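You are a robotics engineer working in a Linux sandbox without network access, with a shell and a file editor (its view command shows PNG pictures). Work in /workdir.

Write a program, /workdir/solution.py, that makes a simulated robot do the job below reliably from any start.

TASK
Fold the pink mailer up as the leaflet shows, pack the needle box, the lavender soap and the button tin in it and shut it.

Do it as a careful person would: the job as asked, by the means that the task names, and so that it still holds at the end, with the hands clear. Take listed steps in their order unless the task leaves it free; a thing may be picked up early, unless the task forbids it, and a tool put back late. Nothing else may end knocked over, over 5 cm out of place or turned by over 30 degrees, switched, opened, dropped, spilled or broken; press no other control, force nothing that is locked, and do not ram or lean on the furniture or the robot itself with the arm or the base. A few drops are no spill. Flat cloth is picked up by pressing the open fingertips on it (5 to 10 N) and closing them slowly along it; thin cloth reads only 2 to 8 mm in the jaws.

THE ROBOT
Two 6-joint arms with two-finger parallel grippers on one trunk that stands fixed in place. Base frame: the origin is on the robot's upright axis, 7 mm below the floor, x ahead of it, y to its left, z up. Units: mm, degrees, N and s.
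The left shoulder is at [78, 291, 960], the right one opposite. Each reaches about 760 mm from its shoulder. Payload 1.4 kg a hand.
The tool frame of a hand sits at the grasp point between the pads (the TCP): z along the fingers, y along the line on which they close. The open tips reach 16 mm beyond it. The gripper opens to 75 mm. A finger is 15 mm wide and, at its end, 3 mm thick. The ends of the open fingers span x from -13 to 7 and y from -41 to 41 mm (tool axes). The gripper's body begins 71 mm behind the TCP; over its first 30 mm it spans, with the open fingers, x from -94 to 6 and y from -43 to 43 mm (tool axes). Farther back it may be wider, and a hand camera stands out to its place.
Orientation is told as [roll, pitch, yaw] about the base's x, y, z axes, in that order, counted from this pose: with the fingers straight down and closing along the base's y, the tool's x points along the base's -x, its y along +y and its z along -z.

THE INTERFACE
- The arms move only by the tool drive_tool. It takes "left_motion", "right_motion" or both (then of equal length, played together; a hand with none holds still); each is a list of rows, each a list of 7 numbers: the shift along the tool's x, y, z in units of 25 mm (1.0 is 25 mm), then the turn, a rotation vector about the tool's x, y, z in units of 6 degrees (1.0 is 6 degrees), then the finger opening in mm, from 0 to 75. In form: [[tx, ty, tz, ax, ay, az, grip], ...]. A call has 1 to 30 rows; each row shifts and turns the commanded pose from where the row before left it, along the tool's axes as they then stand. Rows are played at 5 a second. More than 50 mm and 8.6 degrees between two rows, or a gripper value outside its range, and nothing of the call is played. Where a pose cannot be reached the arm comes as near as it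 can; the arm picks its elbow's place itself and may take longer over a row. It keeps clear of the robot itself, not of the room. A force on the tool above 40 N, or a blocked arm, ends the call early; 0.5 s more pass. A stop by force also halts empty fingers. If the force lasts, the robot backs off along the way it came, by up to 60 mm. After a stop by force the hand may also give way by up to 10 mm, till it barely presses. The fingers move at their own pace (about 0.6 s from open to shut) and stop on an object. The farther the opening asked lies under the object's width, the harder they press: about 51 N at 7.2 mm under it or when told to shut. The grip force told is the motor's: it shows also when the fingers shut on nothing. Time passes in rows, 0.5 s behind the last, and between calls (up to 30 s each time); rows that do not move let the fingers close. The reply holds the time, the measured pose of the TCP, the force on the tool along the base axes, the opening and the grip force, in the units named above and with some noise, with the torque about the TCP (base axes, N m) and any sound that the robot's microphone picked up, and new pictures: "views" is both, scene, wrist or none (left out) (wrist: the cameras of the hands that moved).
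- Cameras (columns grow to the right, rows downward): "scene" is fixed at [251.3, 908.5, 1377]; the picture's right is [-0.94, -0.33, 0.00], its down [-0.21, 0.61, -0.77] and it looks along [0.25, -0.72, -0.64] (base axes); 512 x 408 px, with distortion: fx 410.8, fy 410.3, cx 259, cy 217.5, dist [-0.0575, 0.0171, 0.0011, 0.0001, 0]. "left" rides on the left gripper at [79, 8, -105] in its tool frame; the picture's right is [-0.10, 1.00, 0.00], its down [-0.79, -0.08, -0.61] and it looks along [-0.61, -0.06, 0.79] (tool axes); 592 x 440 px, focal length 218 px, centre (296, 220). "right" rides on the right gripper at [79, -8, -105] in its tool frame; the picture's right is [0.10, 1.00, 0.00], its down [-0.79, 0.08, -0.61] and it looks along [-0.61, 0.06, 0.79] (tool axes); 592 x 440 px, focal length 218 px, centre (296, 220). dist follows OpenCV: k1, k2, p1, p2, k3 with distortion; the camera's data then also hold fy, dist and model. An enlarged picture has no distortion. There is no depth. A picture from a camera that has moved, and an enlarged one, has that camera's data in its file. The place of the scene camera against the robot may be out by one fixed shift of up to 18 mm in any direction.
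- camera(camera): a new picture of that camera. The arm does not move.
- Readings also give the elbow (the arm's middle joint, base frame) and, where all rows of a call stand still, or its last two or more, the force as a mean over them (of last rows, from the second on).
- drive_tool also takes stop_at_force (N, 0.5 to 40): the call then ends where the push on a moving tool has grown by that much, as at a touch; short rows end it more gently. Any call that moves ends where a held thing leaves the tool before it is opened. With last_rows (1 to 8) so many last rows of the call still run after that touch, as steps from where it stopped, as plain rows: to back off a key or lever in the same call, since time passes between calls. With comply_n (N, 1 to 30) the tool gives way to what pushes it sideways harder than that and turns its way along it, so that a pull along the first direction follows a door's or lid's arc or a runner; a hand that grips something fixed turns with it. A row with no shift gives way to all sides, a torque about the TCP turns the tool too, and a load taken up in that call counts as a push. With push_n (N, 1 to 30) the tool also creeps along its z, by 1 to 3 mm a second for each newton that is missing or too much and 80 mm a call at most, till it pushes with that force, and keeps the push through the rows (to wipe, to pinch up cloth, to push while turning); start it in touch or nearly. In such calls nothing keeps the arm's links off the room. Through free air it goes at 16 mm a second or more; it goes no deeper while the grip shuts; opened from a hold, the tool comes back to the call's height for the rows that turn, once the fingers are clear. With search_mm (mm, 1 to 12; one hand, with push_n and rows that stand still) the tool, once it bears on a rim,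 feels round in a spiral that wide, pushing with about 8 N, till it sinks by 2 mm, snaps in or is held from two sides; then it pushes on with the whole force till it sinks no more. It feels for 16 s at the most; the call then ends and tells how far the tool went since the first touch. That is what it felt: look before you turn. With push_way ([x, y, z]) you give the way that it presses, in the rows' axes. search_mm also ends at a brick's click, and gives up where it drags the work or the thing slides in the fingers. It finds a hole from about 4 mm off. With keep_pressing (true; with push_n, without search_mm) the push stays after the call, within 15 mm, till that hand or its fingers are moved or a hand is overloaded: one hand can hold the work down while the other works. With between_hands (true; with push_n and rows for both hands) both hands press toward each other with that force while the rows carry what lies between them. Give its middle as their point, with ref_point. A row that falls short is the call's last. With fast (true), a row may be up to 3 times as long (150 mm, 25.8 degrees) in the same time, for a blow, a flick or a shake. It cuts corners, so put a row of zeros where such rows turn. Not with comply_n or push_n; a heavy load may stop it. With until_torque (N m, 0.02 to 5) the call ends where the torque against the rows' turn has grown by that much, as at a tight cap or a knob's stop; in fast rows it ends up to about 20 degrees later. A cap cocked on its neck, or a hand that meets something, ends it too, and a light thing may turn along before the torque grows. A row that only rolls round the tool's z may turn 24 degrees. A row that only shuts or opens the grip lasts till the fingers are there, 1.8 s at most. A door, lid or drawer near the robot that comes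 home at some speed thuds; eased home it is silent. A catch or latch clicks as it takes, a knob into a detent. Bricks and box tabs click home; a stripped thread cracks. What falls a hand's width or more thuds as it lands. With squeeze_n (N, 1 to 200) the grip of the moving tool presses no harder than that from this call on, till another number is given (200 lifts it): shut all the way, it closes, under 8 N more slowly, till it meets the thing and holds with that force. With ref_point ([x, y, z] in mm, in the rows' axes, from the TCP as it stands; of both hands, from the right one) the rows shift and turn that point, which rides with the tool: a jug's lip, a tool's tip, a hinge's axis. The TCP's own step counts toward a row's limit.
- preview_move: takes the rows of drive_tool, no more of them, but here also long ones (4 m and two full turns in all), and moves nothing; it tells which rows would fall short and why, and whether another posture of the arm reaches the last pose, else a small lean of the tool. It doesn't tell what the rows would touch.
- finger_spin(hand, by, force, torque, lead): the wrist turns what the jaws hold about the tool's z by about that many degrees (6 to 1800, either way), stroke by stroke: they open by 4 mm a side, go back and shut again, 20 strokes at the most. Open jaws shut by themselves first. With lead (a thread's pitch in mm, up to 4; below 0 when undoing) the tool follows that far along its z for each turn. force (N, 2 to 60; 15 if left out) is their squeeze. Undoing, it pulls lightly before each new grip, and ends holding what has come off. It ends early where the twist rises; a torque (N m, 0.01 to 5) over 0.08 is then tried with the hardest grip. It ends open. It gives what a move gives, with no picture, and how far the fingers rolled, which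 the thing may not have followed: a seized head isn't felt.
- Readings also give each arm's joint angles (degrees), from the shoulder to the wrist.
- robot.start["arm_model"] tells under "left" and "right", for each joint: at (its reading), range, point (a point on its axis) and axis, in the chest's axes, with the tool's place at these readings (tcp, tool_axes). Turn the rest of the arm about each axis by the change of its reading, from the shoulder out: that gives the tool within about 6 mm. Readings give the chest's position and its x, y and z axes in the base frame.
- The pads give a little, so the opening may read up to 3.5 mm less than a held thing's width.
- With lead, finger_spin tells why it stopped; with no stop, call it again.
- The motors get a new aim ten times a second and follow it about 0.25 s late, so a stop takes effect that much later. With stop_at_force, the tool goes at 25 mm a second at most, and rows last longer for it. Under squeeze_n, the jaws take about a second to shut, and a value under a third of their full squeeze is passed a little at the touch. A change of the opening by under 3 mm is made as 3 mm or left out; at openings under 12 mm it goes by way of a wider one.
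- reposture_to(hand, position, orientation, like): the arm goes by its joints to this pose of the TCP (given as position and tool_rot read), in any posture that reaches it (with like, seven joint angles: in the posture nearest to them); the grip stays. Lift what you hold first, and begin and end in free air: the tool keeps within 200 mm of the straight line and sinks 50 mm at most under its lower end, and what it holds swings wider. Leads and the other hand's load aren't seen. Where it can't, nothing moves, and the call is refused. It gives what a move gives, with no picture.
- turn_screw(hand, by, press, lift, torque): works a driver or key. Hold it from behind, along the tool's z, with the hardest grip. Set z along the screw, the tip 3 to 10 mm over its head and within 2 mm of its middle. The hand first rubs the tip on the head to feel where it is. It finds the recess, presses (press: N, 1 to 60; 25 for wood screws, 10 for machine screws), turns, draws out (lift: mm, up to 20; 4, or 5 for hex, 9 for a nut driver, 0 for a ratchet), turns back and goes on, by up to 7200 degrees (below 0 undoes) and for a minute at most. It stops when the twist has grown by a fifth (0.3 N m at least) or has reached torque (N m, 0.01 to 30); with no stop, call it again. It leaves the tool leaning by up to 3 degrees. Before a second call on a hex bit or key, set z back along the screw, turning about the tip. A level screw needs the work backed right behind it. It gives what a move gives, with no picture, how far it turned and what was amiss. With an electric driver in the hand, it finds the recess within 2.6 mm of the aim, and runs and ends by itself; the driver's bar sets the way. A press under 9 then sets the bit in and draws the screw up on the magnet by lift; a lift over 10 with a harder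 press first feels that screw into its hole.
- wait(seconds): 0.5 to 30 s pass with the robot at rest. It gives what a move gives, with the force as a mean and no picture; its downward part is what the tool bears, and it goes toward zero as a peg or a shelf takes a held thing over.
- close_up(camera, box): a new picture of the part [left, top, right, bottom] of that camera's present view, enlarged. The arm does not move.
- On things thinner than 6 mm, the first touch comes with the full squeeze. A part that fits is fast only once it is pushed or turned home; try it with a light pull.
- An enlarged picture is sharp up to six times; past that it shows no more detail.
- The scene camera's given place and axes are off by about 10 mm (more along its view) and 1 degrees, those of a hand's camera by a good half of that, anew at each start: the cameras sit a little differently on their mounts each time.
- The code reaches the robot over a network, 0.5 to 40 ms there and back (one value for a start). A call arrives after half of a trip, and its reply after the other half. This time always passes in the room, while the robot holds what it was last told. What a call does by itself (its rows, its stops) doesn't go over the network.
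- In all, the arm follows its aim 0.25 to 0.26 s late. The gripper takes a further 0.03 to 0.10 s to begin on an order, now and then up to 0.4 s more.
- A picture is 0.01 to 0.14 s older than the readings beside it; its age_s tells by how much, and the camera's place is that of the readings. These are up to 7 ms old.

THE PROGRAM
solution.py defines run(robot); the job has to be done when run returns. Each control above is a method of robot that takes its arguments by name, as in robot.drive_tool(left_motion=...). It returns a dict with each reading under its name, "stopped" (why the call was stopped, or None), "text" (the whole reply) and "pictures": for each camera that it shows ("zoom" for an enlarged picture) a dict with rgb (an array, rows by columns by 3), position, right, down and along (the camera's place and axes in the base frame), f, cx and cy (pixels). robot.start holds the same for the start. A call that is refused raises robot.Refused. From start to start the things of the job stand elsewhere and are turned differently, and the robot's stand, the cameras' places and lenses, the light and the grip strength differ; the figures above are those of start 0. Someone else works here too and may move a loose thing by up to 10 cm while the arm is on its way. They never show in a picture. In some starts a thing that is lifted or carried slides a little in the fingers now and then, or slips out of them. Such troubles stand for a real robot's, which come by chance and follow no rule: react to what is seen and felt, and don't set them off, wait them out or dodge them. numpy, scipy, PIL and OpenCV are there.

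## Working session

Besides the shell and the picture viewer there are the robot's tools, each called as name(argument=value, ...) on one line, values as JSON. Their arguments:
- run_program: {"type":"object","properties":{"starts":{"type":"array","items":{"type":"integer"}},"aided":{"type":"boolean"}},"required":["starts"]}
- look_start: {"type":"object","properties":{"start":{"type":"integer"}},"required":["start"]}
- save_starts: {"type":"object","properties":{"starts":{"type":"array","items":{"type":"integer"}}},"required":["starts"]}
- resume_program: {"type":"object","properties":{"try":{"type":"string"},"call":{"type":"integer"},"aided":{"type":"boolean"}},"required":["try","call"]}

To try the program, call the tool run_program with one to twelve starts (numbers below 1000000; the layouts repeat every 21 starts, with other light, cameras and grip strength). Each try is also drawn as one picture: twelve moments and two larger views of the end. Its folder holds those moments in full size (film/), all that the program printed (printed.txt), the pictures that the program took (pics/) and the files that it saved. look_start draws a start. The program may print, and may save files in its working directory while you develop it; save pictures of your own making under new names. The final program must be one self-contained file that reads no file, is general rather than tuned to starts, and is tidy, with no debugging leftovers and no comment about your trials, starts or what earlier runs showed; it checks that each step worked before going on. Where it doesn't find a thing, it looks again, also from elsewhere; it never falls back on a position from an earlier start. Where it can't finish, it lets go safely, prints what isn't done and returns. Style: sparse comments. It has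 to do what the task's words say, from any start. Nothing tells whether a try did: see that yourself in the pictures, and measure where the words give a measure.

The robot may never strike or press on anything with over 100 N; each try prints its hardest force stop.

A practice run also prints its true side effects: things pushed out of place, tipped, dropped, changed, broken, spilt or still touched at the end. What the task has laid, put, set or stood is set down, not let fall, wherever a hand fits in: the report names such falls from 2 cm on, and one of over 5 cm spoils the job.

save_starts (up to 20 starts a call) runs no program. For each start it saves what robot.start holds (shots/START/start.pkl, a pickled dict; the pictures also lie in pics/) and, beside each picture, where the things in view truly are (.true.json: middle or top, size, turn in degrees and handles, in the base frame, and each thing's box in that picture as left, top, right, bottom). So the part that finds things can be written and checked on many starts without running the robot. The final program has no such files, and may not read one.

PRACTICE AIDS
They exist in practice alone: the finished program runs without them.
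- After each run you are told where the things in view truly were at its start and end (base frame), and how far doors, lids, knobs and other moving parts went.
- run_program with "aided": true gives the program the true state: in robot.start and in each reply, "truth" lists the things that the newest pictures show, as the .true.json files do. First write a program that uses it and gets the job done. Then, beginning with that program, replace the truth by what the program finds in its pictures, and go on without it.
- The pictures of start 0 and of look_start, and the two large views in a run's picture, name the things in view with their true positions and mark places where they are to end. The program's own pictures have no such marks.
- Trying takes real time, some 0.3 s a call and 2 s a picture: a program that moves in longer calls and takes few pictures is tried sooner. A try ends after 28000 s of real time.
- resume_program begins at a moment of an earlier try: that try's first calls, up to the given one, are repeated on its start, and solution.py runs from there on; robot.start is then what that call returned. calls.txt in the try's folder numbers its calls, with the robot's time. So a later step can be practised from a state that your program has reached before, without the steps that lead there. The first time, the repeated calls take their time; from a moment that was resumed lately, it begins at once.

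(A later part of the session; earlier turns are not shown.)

resume_program(try="runs/008_start19", call=44, aided=true)

```text
start 19: the program ran to its end; ended at 160 s after 41 calls; force stops 0; side effects: swap box is still touched; picture: runs/013_start19/film.png
truly, at the start (base frame, mm): pink mailer middle [446.0, 123.0, 751.0], turned -93.0 degrees; needle box middle [478.0, -289.0, 766.0], turned 49.0 degrees; pink mailer inside top [450.0, 123.0, 753.0], turned -93.0 degrees; lavender soap middle [411.0, -222.0, 766.0], turned 40.0 degrees; button tin middle [545.0, -357.0, 766.0], turned 45.0 degrees; pink mailer right front ear middle [349.0, 8.0, 751.0], turned to -0.0 degrees (shut 90.0, open 0.0); pink mailer front wall middle [353.0, 128.0, 751.0], turned to 0.0 degrees (shut 90.0, open 0.0); pink mailer right outer wall middle [439.0, -11.0, 751.0], turned to -0.0 degrees (shut 90.0, open 0.0); pink mailer left front ear middle [360.0, 248.0, 751.0], turned to -0.0 degrees (shut 90.0, open 0.0); pink mailer right wall top middle [438.0, -51.0, 751.0], turned to 0.0 degrees (shut 90.0, open 0.0); pink mailer right inner wall middle [436.0, -90.0, 751.0], turned to 0.0 degrees (shut 90.0, open 0.0); pink mailer left outer wall middle [452.0, 258.0, 751.0], turned to -0.0 degrees (shut 90.0, open 0.0); pink mailer right back ear middle [532.0, -1.0, 751.0], turned to 0.0 degrees (shut 90.0, open 0.0); pink mailer back wall middle [539.0, 119.0, 751.0], turned to -0.0 degrees (shut 90.0, open 0.0); pink mailer left wall top middle [454.0, 298.0, 751.0], turned to 0.0 degrees (shut 90.0, open 0.0); pink mailer left back ear middle [543.0, 239.0, 751.0], turned to 0.0 degrees (shut 90.0, open 0.0)
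truly, at the end (base frame, mm): pink mailer middle [448.0, 125.0, 751.0], turned -93.0 degrees; pink mailer inside top [452.0, 124.0, 753.0], turned -93.0 degrees; lavender soap middle [411.0, -222.0, 766.0], turned 40.0 degrees; button tin middle [545.0, -357.0, 766.0], turned 45.0 degrees; pink mailer front wall middle [356.0, 130.0, 752.0], turned to 0.6 degrees (shut 90.0, open 0.0); pink mailer back wall middle [541.0, 120.0, 751.0], turned to 0.0 degrees (shut 90.0, open 0.0); pink mailer right outer wall middle [441.0, -10.0, 751.0], turned to 0.0 degrees (shut 90.0, open 0.0); pink mailer left front ear middle [363.0, 250.0, 752.0], turned to 0.0 degrees (shut 90.0, open 0.0); pink mailer right back ear middle [533.0, 0.0, 751.0], turned to 0.0 degrees (shut 90.0, open 0.0); pink mailer right wall top middle [439.0, -50.0, 751.0], turned to -0.0 degrees (shut 90.0, open 0.0); pink mailer right front ear middle [350.0, 10.0, 752.0], turned to 0.0 degrees (shut 90.0, open 0.0); pink mailer lid middle [632.0, 115.0, 751.0], turned to -0.0 degrees (shut 90.0, open 0.0); pink mailer left back ear middle [546.0, 240.0, 751.0], turned to 0.0 degrees (shut 90.0, open 0.0); pink mailer left outer wall middle [456.0, 259.0, 751.0], turned to 0.1 degrees (shut 90.0, open 0.0); pink mailer right lid wing middle [626.0, 1.0, 751.0], turned to 0.0 degrees (shut 90.0, open 0.0); pink mailer right inner wall middle [437.0, -89.0, 751.0], turned to -0.0 degrees (shut 90.0, open 0.0)
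truly, parts that move: pink mailer right front ear turns from 90 (shut) to 0 (open) degrees: -0 at the start, -0 to -0 on the way, 0 at the end; pink mailer front wall turns from 90 (shut) to 0 (open) degrees: 0 at the start, 0 to 0.6 on the way, 0.6 at the end; pink mailer right outer wall turns from 90 (shut) to 0 (open) degrees: -0 at the start, -0 to -0 on the way, 0 at the end; pink mailer left front ear turns from 90 (shut) to 0 (open) degrees: -0 at the start, -0 to -0 on the way, 0 at the end; pink mailer right wall top turns from 90 (shut) to 0 (open) degrees: 0 at the start, 0 to 0 on the way, -0 at the end; pink mailer right inner wall turns from 90 (shut) to 0 (open) degrees: 0 at the start, 0 to 0 on the way, -0 at the end; pink mailer left outer wall turns from 90 (shut) to 0 (open) degrees: -0 at the start, -0 to 0.1 on the way, 0.1 at the end; pink mailer right back ear turns from 90 (shut) to 0 (open) degrees: 0 at the start, 0 to 0 on the way, 0 at the end
2  r [28.1 20.4 -4.8] e [-1.9 -9.6 -3.2] F [ 0.4 -0.7 22.3]  T [446, 125, 751] y-93 
t8 f4
4 down l [ -37.5 -142.4   -6.8] e [-2.5 -6.4 -3.8] F [-0.1  0.8  1.7]  T [446, 125, 751] y-93 
6 in l [ -35.2 -133.7   -8. ] e [-0.2 -1.7 -1.1] F [-0.9 -8.2  2.8]  T [446, 125, 751] y-93 
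8 0 l [ -35.2 -133.6   -8. ] e [-0.2 -1.6 -1.1] F [-0.6 -8.6  2.4]  T [446, 125, 751] y-93 
10 3 l [ -36.1 -133.    -5.3] e [-1.1 -1.  -1.4] F [ 1.2 -5.  -5.9]  T [446, 125, 751] y-93 
12 6 l [ -36.8 -132.6   -2.9] e [-1.8 -0.6 -2.1] F [ 0.6 -4.7 -6.4]  T [446, 125, 751] y-93 
14 10 l [ -27.5 -105.7   14.7] e [ 7.5 26.3 11.5] F [ 2.2 -0.3 -3.1]  T [446, 125, 751] y-93 
t8 f8
17 down l [ -40.2 -142.1   -6.8] e [-5.2 -6.1 -3.8] F [ 0.3 -0.3  2.5]  T [446, 125, 751] y-93 
19 in l [ -35.  -132.5   -6.7] e [-0.  -0.5  0.1] F [ -0.9 -12.8   5.4]  T [446, 125, 751] y-93 
21 0 l [ -34.9 -132.4   -6.6] e [ 0.1 -0.4  0.2] F [ -1.7 -12.1   5.4]  T [446, 125, 751] y-93 
23 3 l [ -35.1 -132.4   -6.2] e [-0.1 -0.4 -2.4] F [ 0.4 -6.5 -8.3]  T [446, 125, 751] y-93 
25 6 l [ -35.8 -131.9   -4. ] e [-0.8  0.1 -3.2] F [ 0.8 -8.2 -9. ]  T [446, 125, 751] y-93 
27 10 l [ -27.5 -105.1   14.2] e [ 7.5 26.9 11. ] F [-0.1 -0.9 -2.5]  T [448, 125, 751] y-93 
t15 f12
30 down l [ -39.  -141.3   -6.1] e [-4.  -5.3 -3.1] F [-0.6  0.6  1.8]  T [448, 125, 751] y-93 
32 in l [ -35.3 -130.8   -6.2] e [-0.3  1.2 -0.1] F [ -1.2 -15.    1.8]  T [448, 125, 751] y-93 
34 0 l [ -35.3 -130.6   -6.2] e [-0.3  1.4 -0.1] F [ -1.8 -16.2   1.1]  T [448, 125, 751] y-93 
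36 3 l [ -35.5 -130.7   -5.8] e [-0.5  1.3 -2.7] F [  0.9  -9.9 -11.1]  T [448, 125, 751] y-93 
38 6 l [ -36.6 -130.7   -3. ] e [-1.6  1.3 -2.9] F [  1.   -9.  -11.2]  T [448, 125, 751] y-93 
40 10 l [-10.2 -59.4  49.4] e [24.8 72.6 45.5] F [2.1 0.7 0.6]  T [448, 125, 751] y-93
```

View /workdir/runs/013_start19/z.png

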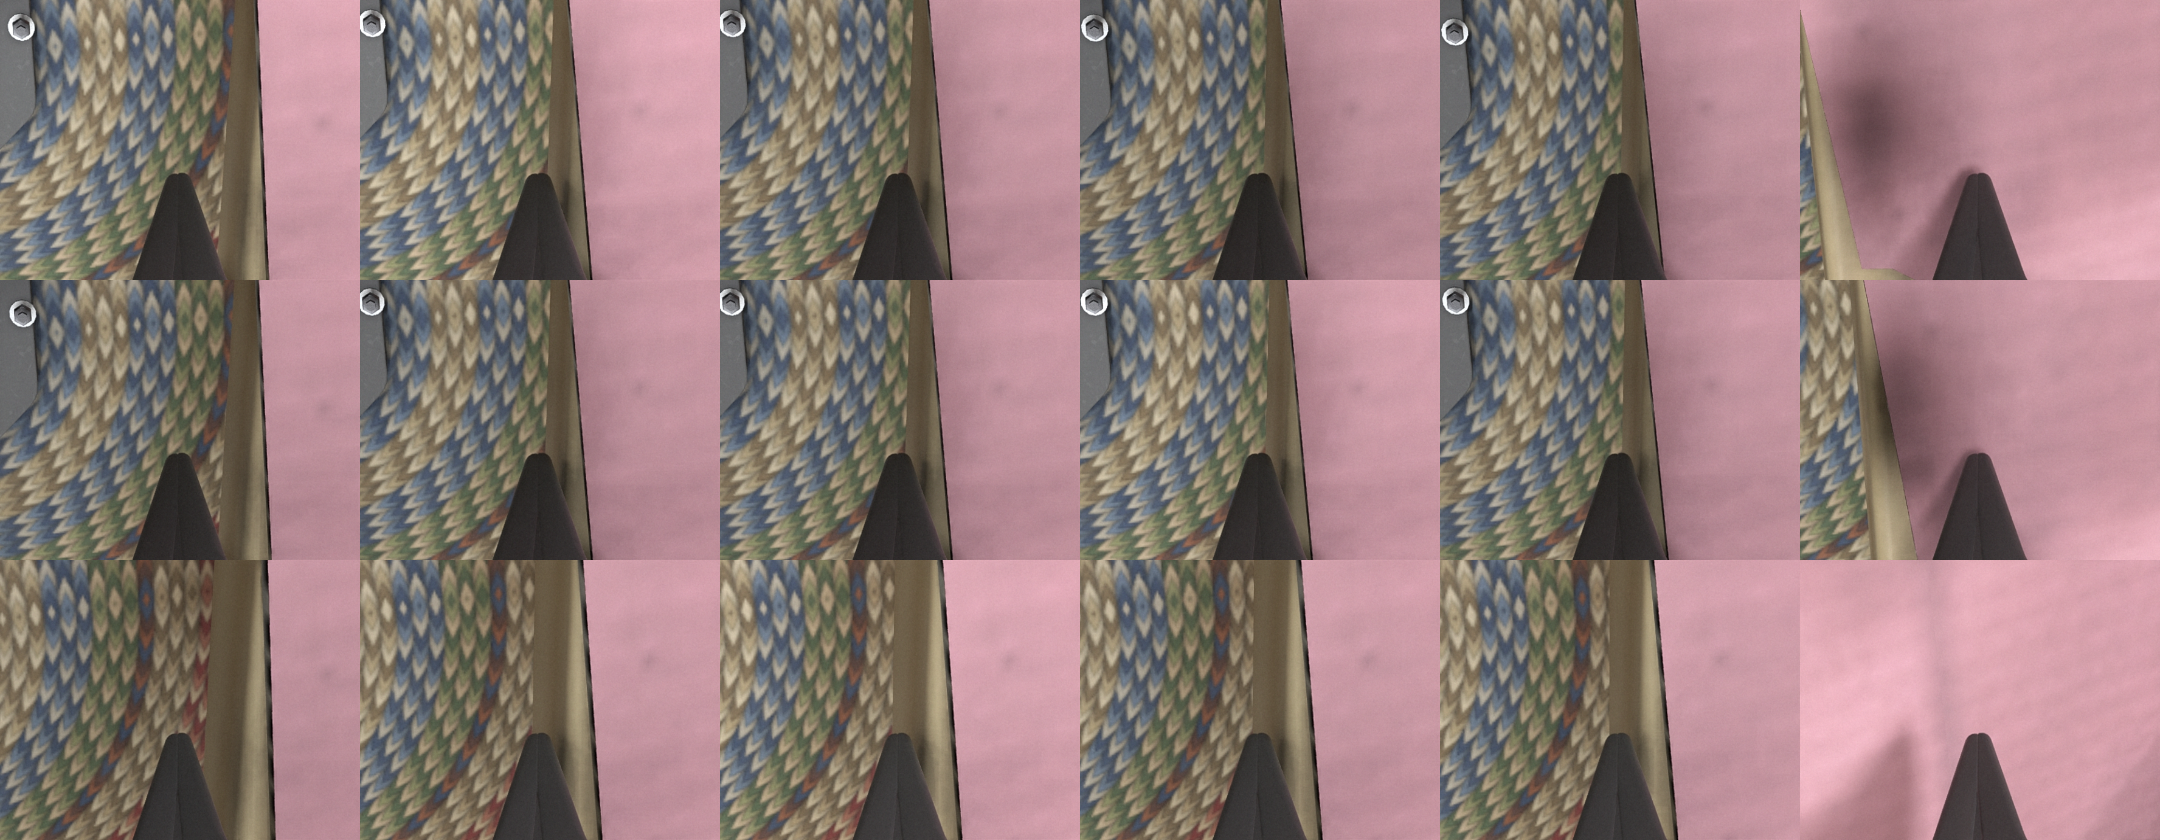

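```bash
cd /workdir
cat > exp/e11.py <<'E'
def run(robot):
    rig=Rig(Spy(robot));m=Mailer(load_state(rig,'/workdir/runs/008_start19/cal.state')['m']);L,Rr=rig.arms
    for a in rig.arms: a.lag=TYPICAL_LAG.copy();a.sag*=0
    u,v=m.way(1,0),m.way(0,1)
    def to(a,P,R,g=0): return [dict(grip=g)]+by_joints(a,solve(a.side,P,R)[0])
    P={Rr:m.at(70,30,1.4),L:m.at(-150,30,1.4)};RR=attitude(-u*sin(45)-Z*cos(45),v)
    if Rr.slack(P[Rr],RR)<0: RR=attitude(-u*sin(45)-Z*cos(45),-v)
    U=-45
    rig.move_together({Rr:to(Rr,P[Rr]+30*Z,RR),L:to(L,P[L]+30*Z,attitude(-Z,-v))})
    rig.move_together({a:[dict(at=P[a]-2*Z,step=8),dict(push=-5*Z,rows=3),dict(at=P[a]-2*Z+45*v,push=-5*Z+2*v,step=5),dict(push=-5*Z)] for a in P},views='scene');show(rig,Rr,m);show(rig,L,m)
    rig.move_together({Rr:[dict(push=-18*Z,rows=3)],L:[dict(push=0*Z),dict(at=P[L]+45*v+90*Z),dict(at=m.at(U,-90,80),axes=attitude(-Z,-u)),dict(rows=2)]})
    m.state[:3]+=45*v
    track([rig.view(L),rig.view()],m,np.r_[15,15,0,0,0,4,np.zeros(16)]);print(fmt(m),rig.robot.true())
    u,v=m.way(1,0),m.way(0,1)
    save_state(rig,'a',m=m.state)
    def arc(a,r): return m.at(U,-56.5-r*cos(a),r*sin(a))
    def trial(name,R,g,f=4):
        off=(R[:,1]*np.sign(R[:,1]@v))*(g/2+3) if g else 0*Z
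        rig.move(L,dict(at=m.at(U,-136,20)+off,axes=R,grip=g),dict(at=m.at(U,-136,-3)+off,step=5),dict(push=-1.5*Z,rows=2));z=m.local(L.tip-off)
        rig.move(L,dict(at=m.at(U,-132,z[2])+off,step=2,push=-.7*Z),dict(push=f*v-.7*Z,rows=3));b=m.local(L.tip-off)
        rig.move(L,*[dict(at=arc(a,76)+off,push=f*(v*cos(a)-Z*sin(a)),step=3) for a in(3,12)],views='wrist');print(name,z,b,m.local(L.tip-off),rig.robot.true())
        rig.move(L,dict(at=arc(5,90)+off,push=0*Z,step=8))
    for t,s,g in((0,0,0),(10,0,0),(20,0,0),(-15,0,0),(5,20,0),(5,-20,0),(15,0,25),(30,0,25),(45,0,25),(20,20,25),(20,-20,25)):
        try: trial(f't{t} s{s} g{g}',attitude(-Z+v*np.tan(np.radians(t))+u*np.tan(np.radians(s)),-u),g)
        except Trouble as e: print(t,s,g,e)
    def att(a): return attitude(v*sin(a)-Z*cos(a),-u)
    rig.move(L,dict(at=m.at(U,-138,20),axes=att(5),grip=0),dict(at=m.at(U,-138,-1.4),step=5),dict(push=-1.5*Z,rows=2))
    rig.move(L,dict(at=m.at(U,-132,m.local(L.tip)[2]),step=2,push=-.7*Z),dict(push=4*v-.7*Z,rows=3))
    rig.move(L,*[dict(at=arc(a,76),push=4*(v*cos(a)-Z*sin(a)),step=4,axes=att(5+a*.5)) for a in(3,15,30,45)],views='wrist');show(rig,L,m,45)
    if rig.robot.T['front']['now']<10: return
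    rig.move(L,dict(at=arc(45,100),push=0*Z,step=8),dict(at=arc(10,100)),views='wrist');show(rig,L,m,'rel')
    rig.move(L,dict(rows=30),views='wrist');show(rig,L,m,'rel')
    for top in(70,90,110,130,150):
        rig.move(L,dict(at=arc(10,80)),*[dict(at=arc(a,64),step=8,axes=att(35 if a<110 else 25)) for a in range(20,top+1,10)],views='wrist');show(rig,L,m,top)
        rig.move(L,*[dict(at=arc(a,64),step=12,axes=att(35 if a<110 else 25)) for a in range(top,19,-10)],dict(at=arc(10,85)),views='wrist');show(rig,L,m,'rel')
    rig.move(L,dict(rows=90),views='wrist');show(rig,L,m,'rel')
E
./build.sh exp/e11.py
```

```text
(no output)
```

resume_program(try="runs/008_start19", call=44, aided=true)

```text
start 19: the program crashed; ended at 133 s after 2 calls; force stops 0; side effects: swap box back is still touched; swap box left side is still touched; picture: runs/014_start19/film.png
truly, at the start (base frame, mm): pink mailer middle [446.0, 123.0, 751.0], turned -93.0 degrees; needle box middle [478.0, -289.0, 766.0], turned 49.0 degrees; pink mailer inside top [450.0, 123.0, 753.0], turned -93.0 degrees; lavender soap middle [411.0, -222.0, 766.0], turned 40.0 degrees; button tin middle [545.0, -357.0, 766.0], turned 45.0 degrees; pink mailer right front ear middle [349.0, 8.0, 751.0], turned to -0.0 degrees (shut 90.0, open 0.0); pink mailer front wall middle [353.0, 128.0, 751.0], turned to 0.0 degrees (shut 90.0, open 0.0); pink mailer right outer wall middle [439.0, -11.0, 751.0], turned to -0.0 degrees (shut 90.0, open 0.0); pink mailer left front ear middle [360.0, 248.0, 751.0], turned to -0.0 degrees (shut 90.0, open 0.0); pink mailer right wall top middle [438.0, -51.0, 751.0], turned to 0.0 degrees (shut 90.0, open 0.0); pink mailer right inner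 wall middle [436.0, -90.0, 751.0], turned to 0.0 degrees (shut 90.0, open 0.0); pink mailer left outer wall middle [452.0, 258.0, 751.0], turned to -0.0 degrees (shut 90.0, open 0.0); pink mailer right back ear middle [532.0, -1.0, 751.0], turned to 0.0 degrees (shut 90.0, open 0.0); pink mailer back wall middle [539.0, 119.0, 751.0], turned to -0.0 degrees (shut 90.0, open 0.0); pink mailer left wall top middle [454.0, 298.0, 751.0], turned to 0.0 degrees (shut 90.0, open 0.0); pink mailer left back ear middle [543.0, 239.0, 751.0], turned to 0.0 degrees (shut 90.0, open 0.0)
truly, at the end (base frame, mm): pink mailer middle [458.0, 126.0, 751.0], turned -97.0 degrees; needle box middle [478.0, -289.0, 766.0], turned 49.0 degrees; pink mailer inside top [462.0, 125.0, 753.0], turned -97.0 degrees; lavender soap middle [411.0, -222.0, 766.0], turned 40.0 degrees; button tin middle [545.0, -357.0, 766.0], turned 45.0 degrees; pink mailer left outer wall middle [474.0, 260.0, 751.0], turned to -0.0 degrees (shut 90.0, open 0.0); pink mailer left wall top middle [479.0, 300.0, 751.0], turned to 0.1 degrees (shut 90.0, open 0.0); pink mailer right back ear middle [534.0, -4.0, 751.0], turned to 0.0 degrees (shut 90.0, open 0.0); pink mailer left back ear middle [563.0, 234.0, 751.0], turned to 0.0 degrees (shut 90.0, open 0.0); pink mailer left inner wall middle [484.0, 338.0, 751.0], turned to -0.0 degrees (shut 90.0, open 0.0); pink mailer back wall middle [550.0, 115.0, 751.0], turned to 0.0 degrees (shut 90.0, open 0.0); pink mailer right outer wall middle [441.0, -8.0, 751.0], turned to 0.0 degrees (shut 90.0, open 0.0); pink mailer right lid wing middle [626.0, -10.0, 751.0], turned to 0.0 degrees (shut 90.0, open 0.0); pink mailer left front ear middle [381.0, 256.0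, 751.0], turned to 0.0 degrees (shut 90.0, open 0.0); pink mailer lid middle [641.0, 104.0, 751.0], turned to 0.0 degrees (shut 90.0, open 0.0); pink mailer right inner wall middle [432.0, -87.0, 751.0], turned to -0.0 degrees (shut 90.0, open 0.0)
truly, parts that move: pink mailer right front ear turns from 90 (shut) to 0 (open) degrees: -0 at the start, -0 to -0 on the way, -0 at the end; pink mailer front wall turns from 90 (shut) to 0 (open) degrees: 0 at the start, 0 to 0 on the way, 0 at the end; pink mailer right outer wall turns from 90 (shut) to 0 (open) degrees: -0 at the start, -0 to -0 on the way, 0 at the end; pink mailer left front ear turns from 90 (shut) to 0 (open) degrees: -0 at the start, -0 to -0 on the way, 0 at the end; pink mailer right wall top turns from 90 (shut) to 0 (open) degrees: 0 at the start, 0 to 0 on the way, -0 at the end; pink mailer right inner wall turns from 90 (shut) to 0 (open) degrees: 0 at the start, 0 to 0 on the way, -0 at the end; pink mailer left outer wall turns from 90 (shut) to 0 (open) degrees: -0 at the start, -0 to -0 on the way, -0 at the end; pink mailer right back ear turns from 90 (shut) to 0 (open) degrees: 0 at the start, 0 to 0 on the way, 0 at the end
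2  r [68.  76.8  0.9] e [-2.   1.8  1.5] F [ 0.3 -3.2  6.1]  T [458, 126, 751] y-97 
2  l [-151.5   53.5    1.9] e [ -1.5 -21.5   2.5] F [ 1.8 -7.5  7.7]  T [458, 126, 751] y-97 
Traceback (most recent call last):
  File "solution.py", line 769, in run
    rig.move_together({Rr:[dict(push=-18*Z,rows=3)],L:[dict(push=0*Z),dict(at=P[L]+45*v+90*Z),dict(at=m.at(U,-90,80),axes=attitude(-Z,-u)),dict(rows=2)]})
    ~~~~~~~~~~~~~~~~~^^^^^^^^^^^^^^^^^^^^^^^^^^^^^^^^^^^^^^^^^^^^^^^^^^^^^^^^^^^^^^^^^^^^^^^^^^^^^^^^^^^^^^^^^^^^^^^^^^^^^^^^^^^^^^^^^^^^^^^^^^^^^^^^^^^^^
  File "solution.py", line 240, in move_together
    plans = {arm: arm.plan(path) for arm, path in paths.items()}
                  ~~~~~~~~^^^^^^
  File "solution.py", line 188, in plan
    raise Trouble(f'the {self.side} hand does not reach {tip.round()}')
<run_path>.Trouble: the left hand does not reach [533. 264. 841.]
```

```bash
cd /workdir && cat > exp/dry.py <<'E'
# dry run of solution.py against a kinematic fake (reach / typo check)
import sys,pickle,os
os.makedirs('/tmp/dry',exist_ok=True);os.chdir('/tmp/dry')
exec(open('/workdir/solution.py').read())
DRY=True
class Fake:
    class Refused(Exception): pass
    def __init__(s):
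        s.start=pickle.load(open('/workdir/shots/19/start.pkl','rb'));s.r=dict(s.start);s.t=0
        s.P={h:[np.array(s.r[h+'_position'],float),Rotation.from_euler('xyz',s.r[h+'_tool_rot'],degrees=True).as_matrix()@DOWN] for h in('left','right')}
    def drive_tool(s,**k):
        for h in s.P:
            for row in k.get(h+'_motion',[]):
                p,R=s.P[h];s.P[h]=[p+R@np.array(row[:3])*25,R@turn(np.array(row[3:6])*6)];s.r[h+'_width']=row[6]
            s.r[h+'_position']=s.P[h][0];s.r[h+'_tool_rot']=Rotation.from_matrix(s.P[h][1]@DOWN).as_euler('xyz',degrees=True)
        s.t+=.5+.2*len(k.get('left_motion') or k.get('right_motion'));s.r['t']=s.t
        return dict(s.r)
    def camera(s,camera): return dict(s.r)
    def close_up(s,camera,box): return dict(s.r,pictures={'zoom':s.r['pictures'][camera]})
fake=Fake();_ls=load_state
def load_state(rig,path):
    o=_ls(rig,path)
    for a in rig.arms: fake.P[a.side]=[a.command[0]-a.command[1]@TIP,a.command[1]]
    return o
def track(views,m,spread,*a,**k): return spread*0
if len(sys.argv)<2:
    def show(*a,**k): pass
run(fake);print('dry ok, sim time',round(fake.t))
E
echo "DRY=False" >> exp/dbg.py
python3 - <<'E'
s=open('exp/e11.py').read()
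a=s.index("    P={Rr");b=s.index("    m.state[:3]+=45*v")
s=s[:a]+'''    P={Rr:m.at(160,0,1.4),L:m.at(-160,0,1.4)};RR=attitude(-u*sin(45)-Z*cos(45),v);Q=m.at(60,80,-1)
    if Rr.slack(Q,RR)<0: RR=attitude(-u*sin(45)-Z*cos(45),-v)
    U=-45
    rig.move_together({a:to(a,P[a]+30*Z,attitude(-Z,-v)) for a in P})
    rig.move_together({a:[dict(at=P[a]-2*Z,step=8),dict(push=-4*Z,rows=3),dict(at=P[a]-2*Z+45*v,push=-4*Z+2*v,step=5),dict(push=-4*Z)] for a in P},views='scene');show(rig,Rr,m);show(rig,L,m)
    rig.move_together({Rr:[dict(push=0*Z,at=P[Rr]+45*v+30*Z),dict(at=Q+30*Z,axes=RR),dict(at=Q,step=8),dict(push=-18*Z,rows=3)],L:[dict(push=0*Z),dict(at=P[L]+45*v+40*Z),dict(at=m.at(U,-90,60),axes=attitude(-Z,-u)),dict(rows=2)]})
'''+s[b:]
s=s.replace("if rig.robot.T['front']","if not DRY and rig.robot.T['front']")
open('exp/e11.py','w').write(s)
E
./build.sh exp/e11.py && python3 exp/dry.py 2>&1 | tail -4
```

```text
  File "<string>", line 769, in run
  File "<string>", line 240, in move_together
  File "<string>", line 188, in plan
Trouble: the right hand does not reach [487. -44. 749.]
```

```bash
cd /workdir && sed -i 's/Rr:m.at(160,0,1.4),L:m.at(-160,0,1.4)/Rr:m.at(210,-30,1.4),L:m.at(-210,-30,1.4)/' exp/e11.py && ./build.sh exp/e11.py && python3 exp/dry.py 2>&1 | tail -4
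```

```text
t45 s0 g25 [ -46.6 -141.4  -11.1] [ -33.8 -112.4   -2. ] [ -35.  -113.1   32.4] 
t20 s20 g25 [ -49.2 -148.8  -14.8] [-37.6 -91.5   2.2] [-39.9 -97.2  40.7] 
t20 s-20 g25 [ -48.6 -145.4  -14.8] [ -37.  -103.4  -11.4] [ -37.2 -103.4   35. ] 
dry ok, sim time 188
```

resume_program(try="runs/008_start19", call=44, aided=true)

```text
start 19: the program ran to its end; ended at 227 s after 52 calls; force stops 0; side effects: swap box is still touched; picture: runs/015_start19/film.png
truly, at the start (base frame, mm): pink mailer middle [446.0, 123.0, 751.0], turned -93.0 degrees; needle box middle [478.0, -289.0, 766.0], turned 49.0 degrees; pink mailer inside top [450.0, 123.0, 753.0], turned -93.0 degrees; lavender soap middle [411.0, -222.0, 766.0], turned 40.0 degrees; button tin middle [545.0, -357.0, 766.0], turned 45.0 degrees; pink mailer right front ear middle [349.0, 8.0, 751.0], turned to -0.0 degrees (shut 90.0, open 0.0); pink mailer front wall middle [353.0, 128.0, 751.0], turned to 0.0 degrees (shut 90.0, open 0.0); pink mailer right outer wall middle [439.0, -11.0, 751.0], turned to -0.0 degrees (shut 90.0, open 0.0); pink mailer left front ear middle [360.0, 248.0, 751.0], turned to -0.0 degrees (shut 90.0, open 0.0); pink mailer right wall top middle [438.0, -51.0, 751.0], turned to 0.0 degrees (shut 90.0, open 0.0); pink mailer right inner wall middle [436.0, -90.0, 751.0], turned to 0.0 degrees (shut 90.0, open 0.0); pink mailer left outer wall middle [452.0, 258.0, 751.0], turned to -0.0 degrees (shut 90.0, open 0.0); pink mailer right back ear middle [532.0, -1.0, 751.0], turned to 0.0 degrees (shut 90.0, open 0.0); pink mailer back wall middle [539.0, 119.0, 751.0], turned to -0.0 degrees (shut 90.0, open 0.0); pink mailer left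 wall top middle [454.0, 298.0, 751.0], turned to 0.0 degrees (shut 90.0, open 0.0); pink mailer left back ear middle [543.0, 239.0, 751.0], turned to 0.0 degrees (shut 90.0, open 0.0)
truly, at the end (base frame, mm): pink mailer middle [478.0, 126.0, 751.0], turned -94.0 degrees; needle box middle [478.0, -289.0, 766.0], turned 49.0 degrees; pink mailer inside top [482.0, 126.0, 753.0], turned -94.0 degrees; lavender soap middle [411.0, -222.0, 766.0], turned 40.0 degrees; button tin middle [545.0, -357.0, 766.0], turned 45.0 degrees; pink mailer right back ear middle [561.0, 0.0, 751.0], turned to 0.0 degrees (shut 90.0, open 0.0); pink mailer front wall middle [386.0, 133.0, 752.0], turned to 0.3 degrees (shut 90.0, open 0.0); pink mailer right outer wall middle [468.0, -8.0, 751.0], turned to 0.0 degrees (shut 90.0, open 0.0); pink mailer back wall middle [571.0, 120.0, 751.0], turned to 0.0 degrees (shut 90.0, open 0.0); pink mailer left front ear middle [396.0, 253.0, 752.0], turned to -0.0 degrees (shut 90.0, open 0.0); pink mailer right wall top middle [465.0, -48.0, 751.0], turned to -0.1 degrees (shut 90.0, open 0.0); pink mailer right lid wing middle [653.0, -1.0, 751.0], turned to 0.0 degrees (shut 90.0, open 0.0); pink mailer right front ear middle [378.0, 13.0, 752.0], turned to -0.0 degrees (shut 90.0, open 0.0); pink mailer right inner wall middle [463.0, -87.0, 751.0], turned to 0.0 degrees (shut 90.0, open 0.0); pink mailer lid middle [662.0, 113.0, 751.0], turned to -0.0 degrees (shut 90.0, open 0.0); pink mailer left outer wall middle [488.0, 261.0, 751.0], turned to 0.0 degrees (shut 90.0, open 0.0)
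truly, parts that move: pink mailer right front ear turns from 90 (shut) to 0 (open) degrees: -0 at the start, -0 to -0 on the way, -0 at the end; pink mailer front wall turns from 90 (shut) to 0 (open) degrees: 0 at the start, 0 to 1 on the way, 0.3 at the end; pink mailer right outer wall turns from 90 (shut) to 0 (open) degrees: -0 at the start, -0 to -0 on the way, 0 at the end; pink mailer left front ear turns from 90 (shut) to 0 (open) degrees: -0 at the start, -0 to -0 on the way, -0 at the end; pink mailer right wall top turns from 90 (shut) to 0 (open) degrees: 0 at the start, -0.1 to 0 on the way, -0.1 at the end; pink mailer right inner wall turns from 90 (shut) to 0 (open) degrees: 0 at the start, 0 to 0 on the way, 0 at the end; pink mailer left outer wall turns from 90 (shut) to 0 (open) degrees: -0 at the start, -0 to 0.1 on the way, 0 at the end; pink mailer right back ear turns from 90 (shut) to 0 (open) degrees: 0 at the start, 0 to 0 on the way, 0 at the end
2  r [209.1   4.6   0.7] e [ -0.9 -10.4   1.3] F [ 1.5 -5.2  5.8]  T [473, 124, 751] y-92 
2  l [-211.1    0.7    1.8] e [ -1.1 -14.3   2.4] F [ 1.5 -7.3  7.1]  T [473, 124, 751] y-92 
[478.6 117.  749.2] y-92.2  T [474, 125, 751] y-92 
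== state a call 49
t0 s0 g0 [ -47.3 -141.3   -0.7] [ -48.1 -128.8   -0.3] [ -39.8 -103.3   22.6] T [475, 125, 751] y-93 
t10 s0 g0 [ -47.9 -142.    -0.6] [ -45.4 -127.3    1.5] [ -37.7 -105.5   24.8] T [476, 126, 751] y-93 
t20 s0 g0 [ -49.  -141.6   -0.6] [ -39.  -115.3    8.3] [ -36.7 -110.3   25.6] T [476, 126, 751] y-93 
t-15 s0 g0 [ -46.2 -139.5   -0.3] [ -44.9 -130.3   -0.1] [ -37.6 -104.7   18.6] T [476, 126, 751] y-93 
t5 s20 g0 [ -46.1 -142.     1.5] [ -38.  -107.1   13.8] [ -37.  -101.6   26.7] T [476, 126, 751] y-93 
t5 s-20 g0 [ -46.5 -138.6    1.6] [ -44.1 -126.4    3.7] [ -39.9 -110.1   19.7] T [477, 126, 751] y-94 front=1
t15 s0 g25 [ -46.5 -141.2   -1.3] [ -42.8 -126.6   -0.5] [ -34.5 -109.4   24.7] T [477, 126, 751] y-94 
t30 s0 g25 [ -48.5 -141.    -1.2] [ -38.5 -118.     8.2] [ -35.5 -112.2   28.7] T [477, 126, 751] y-94 
t45 s0 g25 [ -50.4 -141.3   -0.8] [ -40.4 -124.1    6.3] [ -36.  -119.6   25.5] T [477, 126, 751] y-94 
t20 s20 g25 [ -47.2 -141.9    0.8] [ -40.2 -111.6   16.6] [ -39.3 -106.9   31.8] T [477, 126, 751] y-94 
t20 s-20 g25 [ -47.9 -140.6    1.1] [ -39.7 -117.8    9.2] [ -38.7 -113.7   23.3] T [477, 126, 751] y-94 
52 45 l [ -42.5 -104.9   54.3] e [2.5 5.3 0.6] F [ 1.8  4.4 -1.8]  T [478, 126, 751] y-94
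```

```bash
cd /workdir && cat > exp/e10.py <<'E'
def run(robot):
    rig=Rig(Spy(robot));m=Mailer(load_state(rig,'/workdir/runs/015_start19/a.state')['m']);L,Rr=rig.arms
    u,v=m.way(1,0),m.way(0,1)
    U=-25
    rig.move(Rr,dict(push=-24*Z,rows=3))
    def arc(a,r): return m.at(U,-56.5-r*cos(a),r*sin(a))
    ims=[]
    def snap(tag,off):
        w=rig.view(L,[230,150,320,220]);ims.append(cv2.resize(w.rgb[...,::-1],(360,280)));print(tag,m.local(L.tip-off),L.felt@m.axes,rig.robot.true(),rig.robot.T.get('front',{}).get('now'))
    def trial(name,R,f,g):
        print(name)
        off=(R[:,1]*np.sign(R[:,1]@v))*(g/2+3) if g else 0*Z
        rig.move(L,dict(at=m.at(U,-140,20)+off,axes=R,grip=g),dict(at=m.at(U,-135,0)+off,step=5),dict(push=-2.5*Z,rows=2));z=m.local(L.tip-off)
        rig.move(L,dict(at=m.at(U,-129,z[2])+off,step=2),dict(push=f*v-2.5*Z,rows=3));snap('in',off);z=L.tip
        for h in(0,3,6,10):
            rig.move(L,dict(at=z+h*Z,step=1,push=f*v,rows=2));snap(h,off)
        rig.move(L,dict(at=arc(5,90)+off,push=0*Z,step=8))
    for t,f,g in((0,4,0),(8,8,0),(12,4,25),(12,8,25)):
        trial(f't{t} f{f} g{g}',attitude(-Z+v*np.tan(np.radians(t)),-u),f,g)
    cv2.imwrite('z.png',np.vstack([np.hstack(ims[i:i+5]) for i in range(0,len(ims),5)]))
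E
./build.sh exp/e10.py && python3 exp/dry.py 2>&1 | tail -1
```

```text
dry ok, sim time 94
```

resume_program(try="runs/015_start19", call=49, aided=true)

```text
start 19: the program ran to its end; ended at 181 s after 49 calls; force stops 0; side effects: swap box is still touched; picture: runs/016_start19/film.png
truly, at the start (base frame, mm): pink mailer middle [446.0, 123.0, 751.0], turned -93.0 degrees; needle box middle [478.0, -289.0, 766.0], turned 49.0 degrees; pink mailer inside top [450.0, 123.0, 753.0], turned -93.0 degrees; lavender soap middle [411.0, -222.0, 766.0], turned 40.0 degrees; button tin middle [545.0, -357.0, 766.0], turned 45.0 degrees; pink mailer right front ear middle [349.0, 8.0, 751.0], turned to -0.0 degrees (shut 90.0, open 0.0); pink mailer front wall middle [353.0, 128.0, 751.0], turned to 0.0 degrees (shut 90.0, open 0.0); pink mailer right outer wall middle [439.0, -11.0, 751.0], turned to -0.0 degrees (shut 90.0, open 0.0); pink mailer left front ear middle [360.0, 248.0, 751.0], turned to -0.0 degrees (shut 90.0, open 0.0); pink mailer right wall top middle [438.0, -51.0, 751.0], turned to 0.0 degrees (shut 90.0, open 0.0); pink mailer right inner wall middle [436.0, -90.0, 751.0], turned to 0.0 degrees (shut 90.0, open 0.0); pink mailer left outer wall middle [452.0, 258.0, 751.0], turned to -0.0 degrees (shut 90.0, open 0.0); pink mailer right back ear middle [532.0, -1.0, 751.0], turned to 0.0 degrees (shut 90.0, open 0.0); pink mailer back wall middle [539.0, 119.0, 751.0], turned to -0.0 degrees (shut 90.0, open 0.0); pink mailer left wall top middle [454.0, 298.0, 751.0], turned to 0.0 degrees (shut 90.0, open 0.0); pink mailer left back ear middle [543.0, 239.0, 751.0], turned to 0.0 degrees (shut 90.0, open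 0.0)
truly, at the end (base frame, mm): pink mailer middle [481.0, 126.0, 751.0], turned -95.0 degrees; needle box middle [478.0, -289.0, 766.0], turned 49.0 degrees; pink mailer inside top [485.0, 126.0, 753.0], turned -95.0 degrees; lavender soap middle [411.0, -222.0, 766.0], turned 40.0 degrees; button tin middle [545.0, -357.0, 766.0], turned 45.0 degrees; pink mailer front wall middle [388.0, 135.0, 752.0], turned to 0.2 degrees (shut 90.0, open 0.0); pink mailer right back ear middle [561.0, -2.0, 751.0], turned to 0.0 degrees (shut 90.0, open 0.0); pink mailer right outer wall middle [468.0, -8.0, 751.0], turned to 0.0 degrees (shut 90.0, open 0.0); pink mailer back wall middle [573.0, 117.0, 751.0], turned to 0.0 degrees (shut 90.0, open 0.0); pink mailer right wall top middle [464.0, -48.0, 751.0], turned to -0.0 degrees (shut 90.0, open 0.0); pink mailer left front ear middle [401.0, 255.0, 752.0], turned to 0.0 degrees (shut 90.0, open 0.0); pink mailer right lid wing middle [653.0, -5.0, 751.0], turned to 0.0 degrees (shut 90.0, open 0.0); pink mailer right front ear middle [378.0, 15.0, 752.0], turned to 0.0 degrees (shut 90.0, open 0.0); pink mailer right inner wall middle [460.0, -87.0, 751.0], turned to 0.0 degrees (shut 90.0, open 0.0); pink mailer lid middle [664.0, 109.0, 751.0], turned to -0.0 degrees (shut 90.0, open 0.0); pink mailer left outer wall middle [494.0, 261.0, 751.0], turned to 0.0 degrees (shut 90.0, open 0.0)
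truly, parts that move: pink mailer right front ear turns from 90 (shut) to 0 (open) degrees: -0 at the start, -0 to -0 on the way, 0 at the end; pink mailer front wall turns from 90 (shut) to 0 (open) degrees: 0 at the start, 0 to 6 on the way, 0.2 at the end; pink mailer right outer wall turns from 90 (shut) to 0 (open) degrees: -0 at the start, -0 to -0 on the way, 0 at the end; pink mailer left front ear turns from 90 (shut) to 0 (open) degrees: -0 at the start, -0 to -0 on the way, 0 at the end; pink mailer right wall top turns from 90 (shut) to 0 (open) degrees: 0 at the start, 0 to 0 on the way, -0 at the end; pink mailer right inner wall turns from 90 (shut) to 0 (open) degrees: 0 at the start, 0 to 0 on the way, 0 at the end; pink mailer left outer wall turns from 90 (shut) to 0 (open) degrees: -0 at the start, -0 to -0 on the way, 0 at the end; pink mailer right back ear turns from 90 (shut) to 0 (open) degrees: 0 at the start, 0 to 0 on the way, 0 at the end
t0 f4 g0
in [ -27.4 -129.5   -0.6] [-0.7 -7.2  3.7] T [474, 125, 751] y-92  -0.0
0 [ -27.4 -128.9   -0.2] [ 4.2 -0.8 -3.1] T [474, 125, 751] y-92  0.0
3 [ -27.4 -128.5    2.3] [ 1.7 -1.8 -3. ] T [474, 125, 751] y-92 front=2 1.9
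6 [ -27.5 -128.1    5.1] [ 0.6 -5.1 -4. ] T [474, 125, 751] y-92 front=4 4.3
10 [ -27.8 -127.3    8.5] [ 2.1 -4.2 -5. ] T [475, 125, 751] y-93 front=6 6.0
t8 f8 g0
in [ -26.7 -126.5   -0.4] [ -2.7 -10.7   3. ] T [475, 125, 751] y-93  0.1
0 [ -28.6 -124.2   -0.1] [ -2.3 -10.4   0.6] T [477, 126, 751] y-94  -0.0
3 [ -29.  -123.1    4.1] [-0.2 -7.  -2.6] T [478, 126, 751] y-94 front=3 2.9
6 [ -29.3 -122.6    7.1] [-1.3 -6.  -4.6] T [478, 126, 751] y-94 front=5 5.0
10 [ -8.6 -74.8  35.7] [ 1.4  0.3 -2.1] T [478, 126, 751] y-94  0.2
t12 f4 g25
in [ -22.7 -125.4   -0.6] [-2.1 -5.9  3.8] T [478, 126, 751] y-94  0.1
0 [ -22.7 -125.    -0.6] [-1.4 -7.6  2. ] T [478, 126, 751] y-94  0.1
3 [ -22.1 -124.4    2.3] [-0.3 -1.9 -3.6] T [478, 126, 751] y-94 front=2 1.8
6 [ -22.4 -124.3    4.5] [ 0.7 -2.  -4.4] T [478, 126, 751] y-94 front=4 3.6
10 [ -13.5 -103.2   20.3] [ 1.4  0.8 -2.3] T [478, 126, 751] y-94  0.7
t12 f8 g25
in [ -23.1 -123.5    0. ] [-0.9 -8.3  1.5] T [479, 126, 751] y-95  0.2
0 [ -23.6 -122.4   -0.3] [ -3.2 -11.6   1.8] T [480, 126, 751] y-95  0.1
3 [ -24.  -121.3    4.1] [-0.8 -5.  -4.2] T [480, 126, 751] y-95 front=3 3.1
6 [ -24.4 -120.8    6. ] [-0.6 -6.8 -4.9] T [480, 126, 751] y-95 front=4 4.5
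10 [-10.7 -87.3  28.4] [ 0.8 -0.2 -2.4] T [481, 126, 751] y-95  0.2
```

View /workdir/runs/016_start19/z.png

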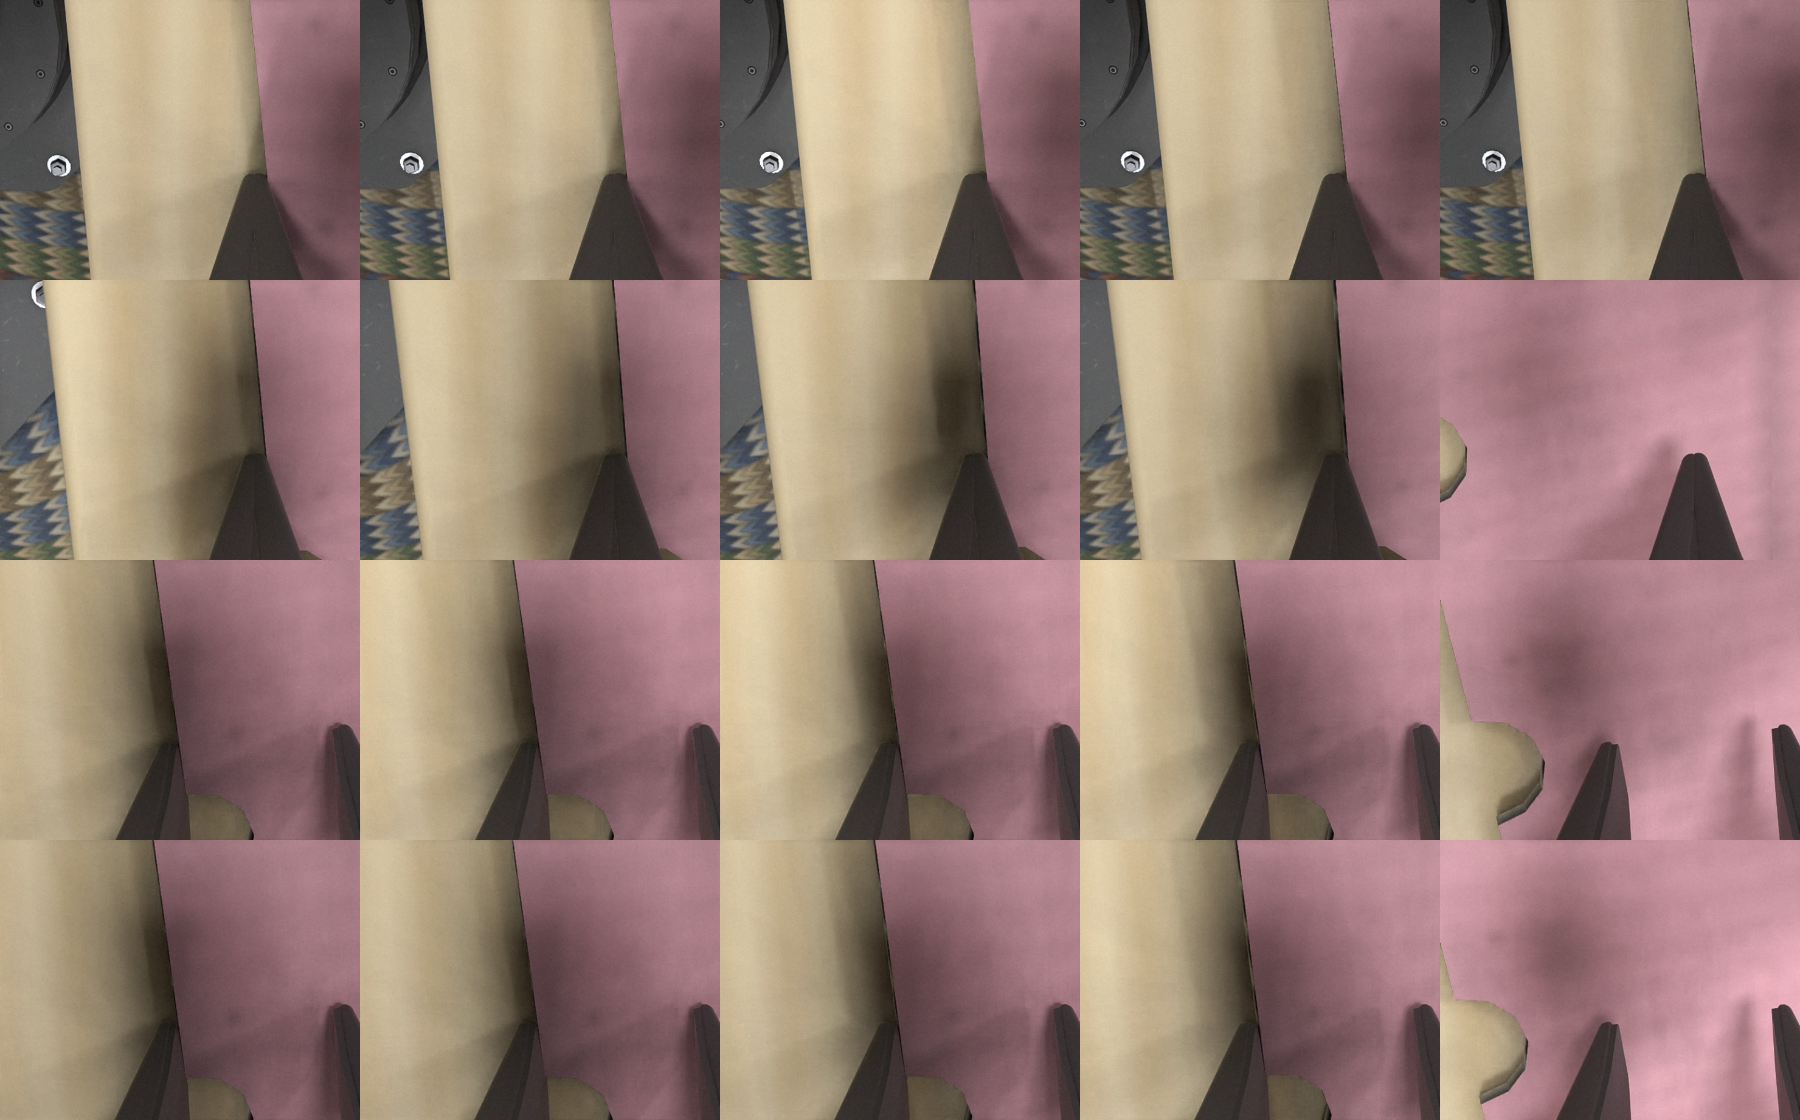

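```bash
cd /workdir && cat > exp/e10.py <<'E'
def run(robot):
    rig=Rig(Spy(robot));m=Mailer(load_state(rig,'/workdir/runs/015_start19/a.state')['m']);L,Rr=rig.arms
    u,v=m.way(1,0),m.way(0,1)
    U=-25
    rig.move(Rr,dict(push=-24*Z,rows=3));show(rig,Rr,m)
    def arc(a,r): return m.at(U,-56.5-r*cos(a),r*sin(a))
    def att(a): return attitude(v*sin(a)-Z*cos(a),-u)
    def trial(t,f,top):
        rig.move(L,dict(at=m.at(U,-140,20),axes=att(t),grip=0),dict(at=m.at(U,-135,0),step=5),dict(push=-2.5*Z,rows=2));z=m.local(L.tip)
        rig.move(L,dict(at=m.at(U,-129,z[2]),step=2),dict(push=4*v-2.5*Z,rows=3));z=m.local(L.tip);r=-56.5-z[1]-1
        rig.move(L,dict(push=f*v-Z,rows=2),*[dict(at=arc(a,r),push=f*(v*cos(a)-Z*sin(a)),step=5,axes=att(t+a*.5)) for a in np.linspace(4,top,5)],views='wrist');show(rig,L,m,(t,f,top))
    for t,f in((0,4),(0,6),(-12,6),(-12,9),(0,9)):
        trial(t,f,16)
        ok=DRY or rig.robot.T['front']['now']>5
        if ok: best=t,f
        rig.move(L,dict(at=arc(3,90),push=0*Z,step=8),views='wrist');show(rig,L,m,'rel')
    trial(*best,45)
    if not DRY and rig.robot.T['front']['now']<10: return
    rig.move(L,dict(at=arc(45,100),push=0*Z,step=8),dict(at=arc(10,100)),views='wrist');show(rig,L,m,'rel')
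    rig.move(L,dict(rows=30),views='wrist');show(rig,L,m,'rel')
    for top in(70,90,110,130,150):
        rig.move(L,dict(at=arc(5,80)),*[dict(at=arc(a,64),step=8,axes=att(35 if a<110 else 25)) for a in range(10,top+1,10)],views='wrist');show(rig,L,m,top)
        rig.move(L,*[dict(at=arc(a,64),step=12,axes=att(35 if a<110 else 25)) for a in range(top,19,-10)],dict(at=arc(10,85)),views='wrist');show(rig,L,m,'rel')
    rig.move(L,dict(rows=90),views='wrist');show(rig,L,m,'rel')
E
./build.sh exp/e10.py && python3 exp/dry.py 2>&1 | tail -1
```

```text
dry ok, sim time 131
```

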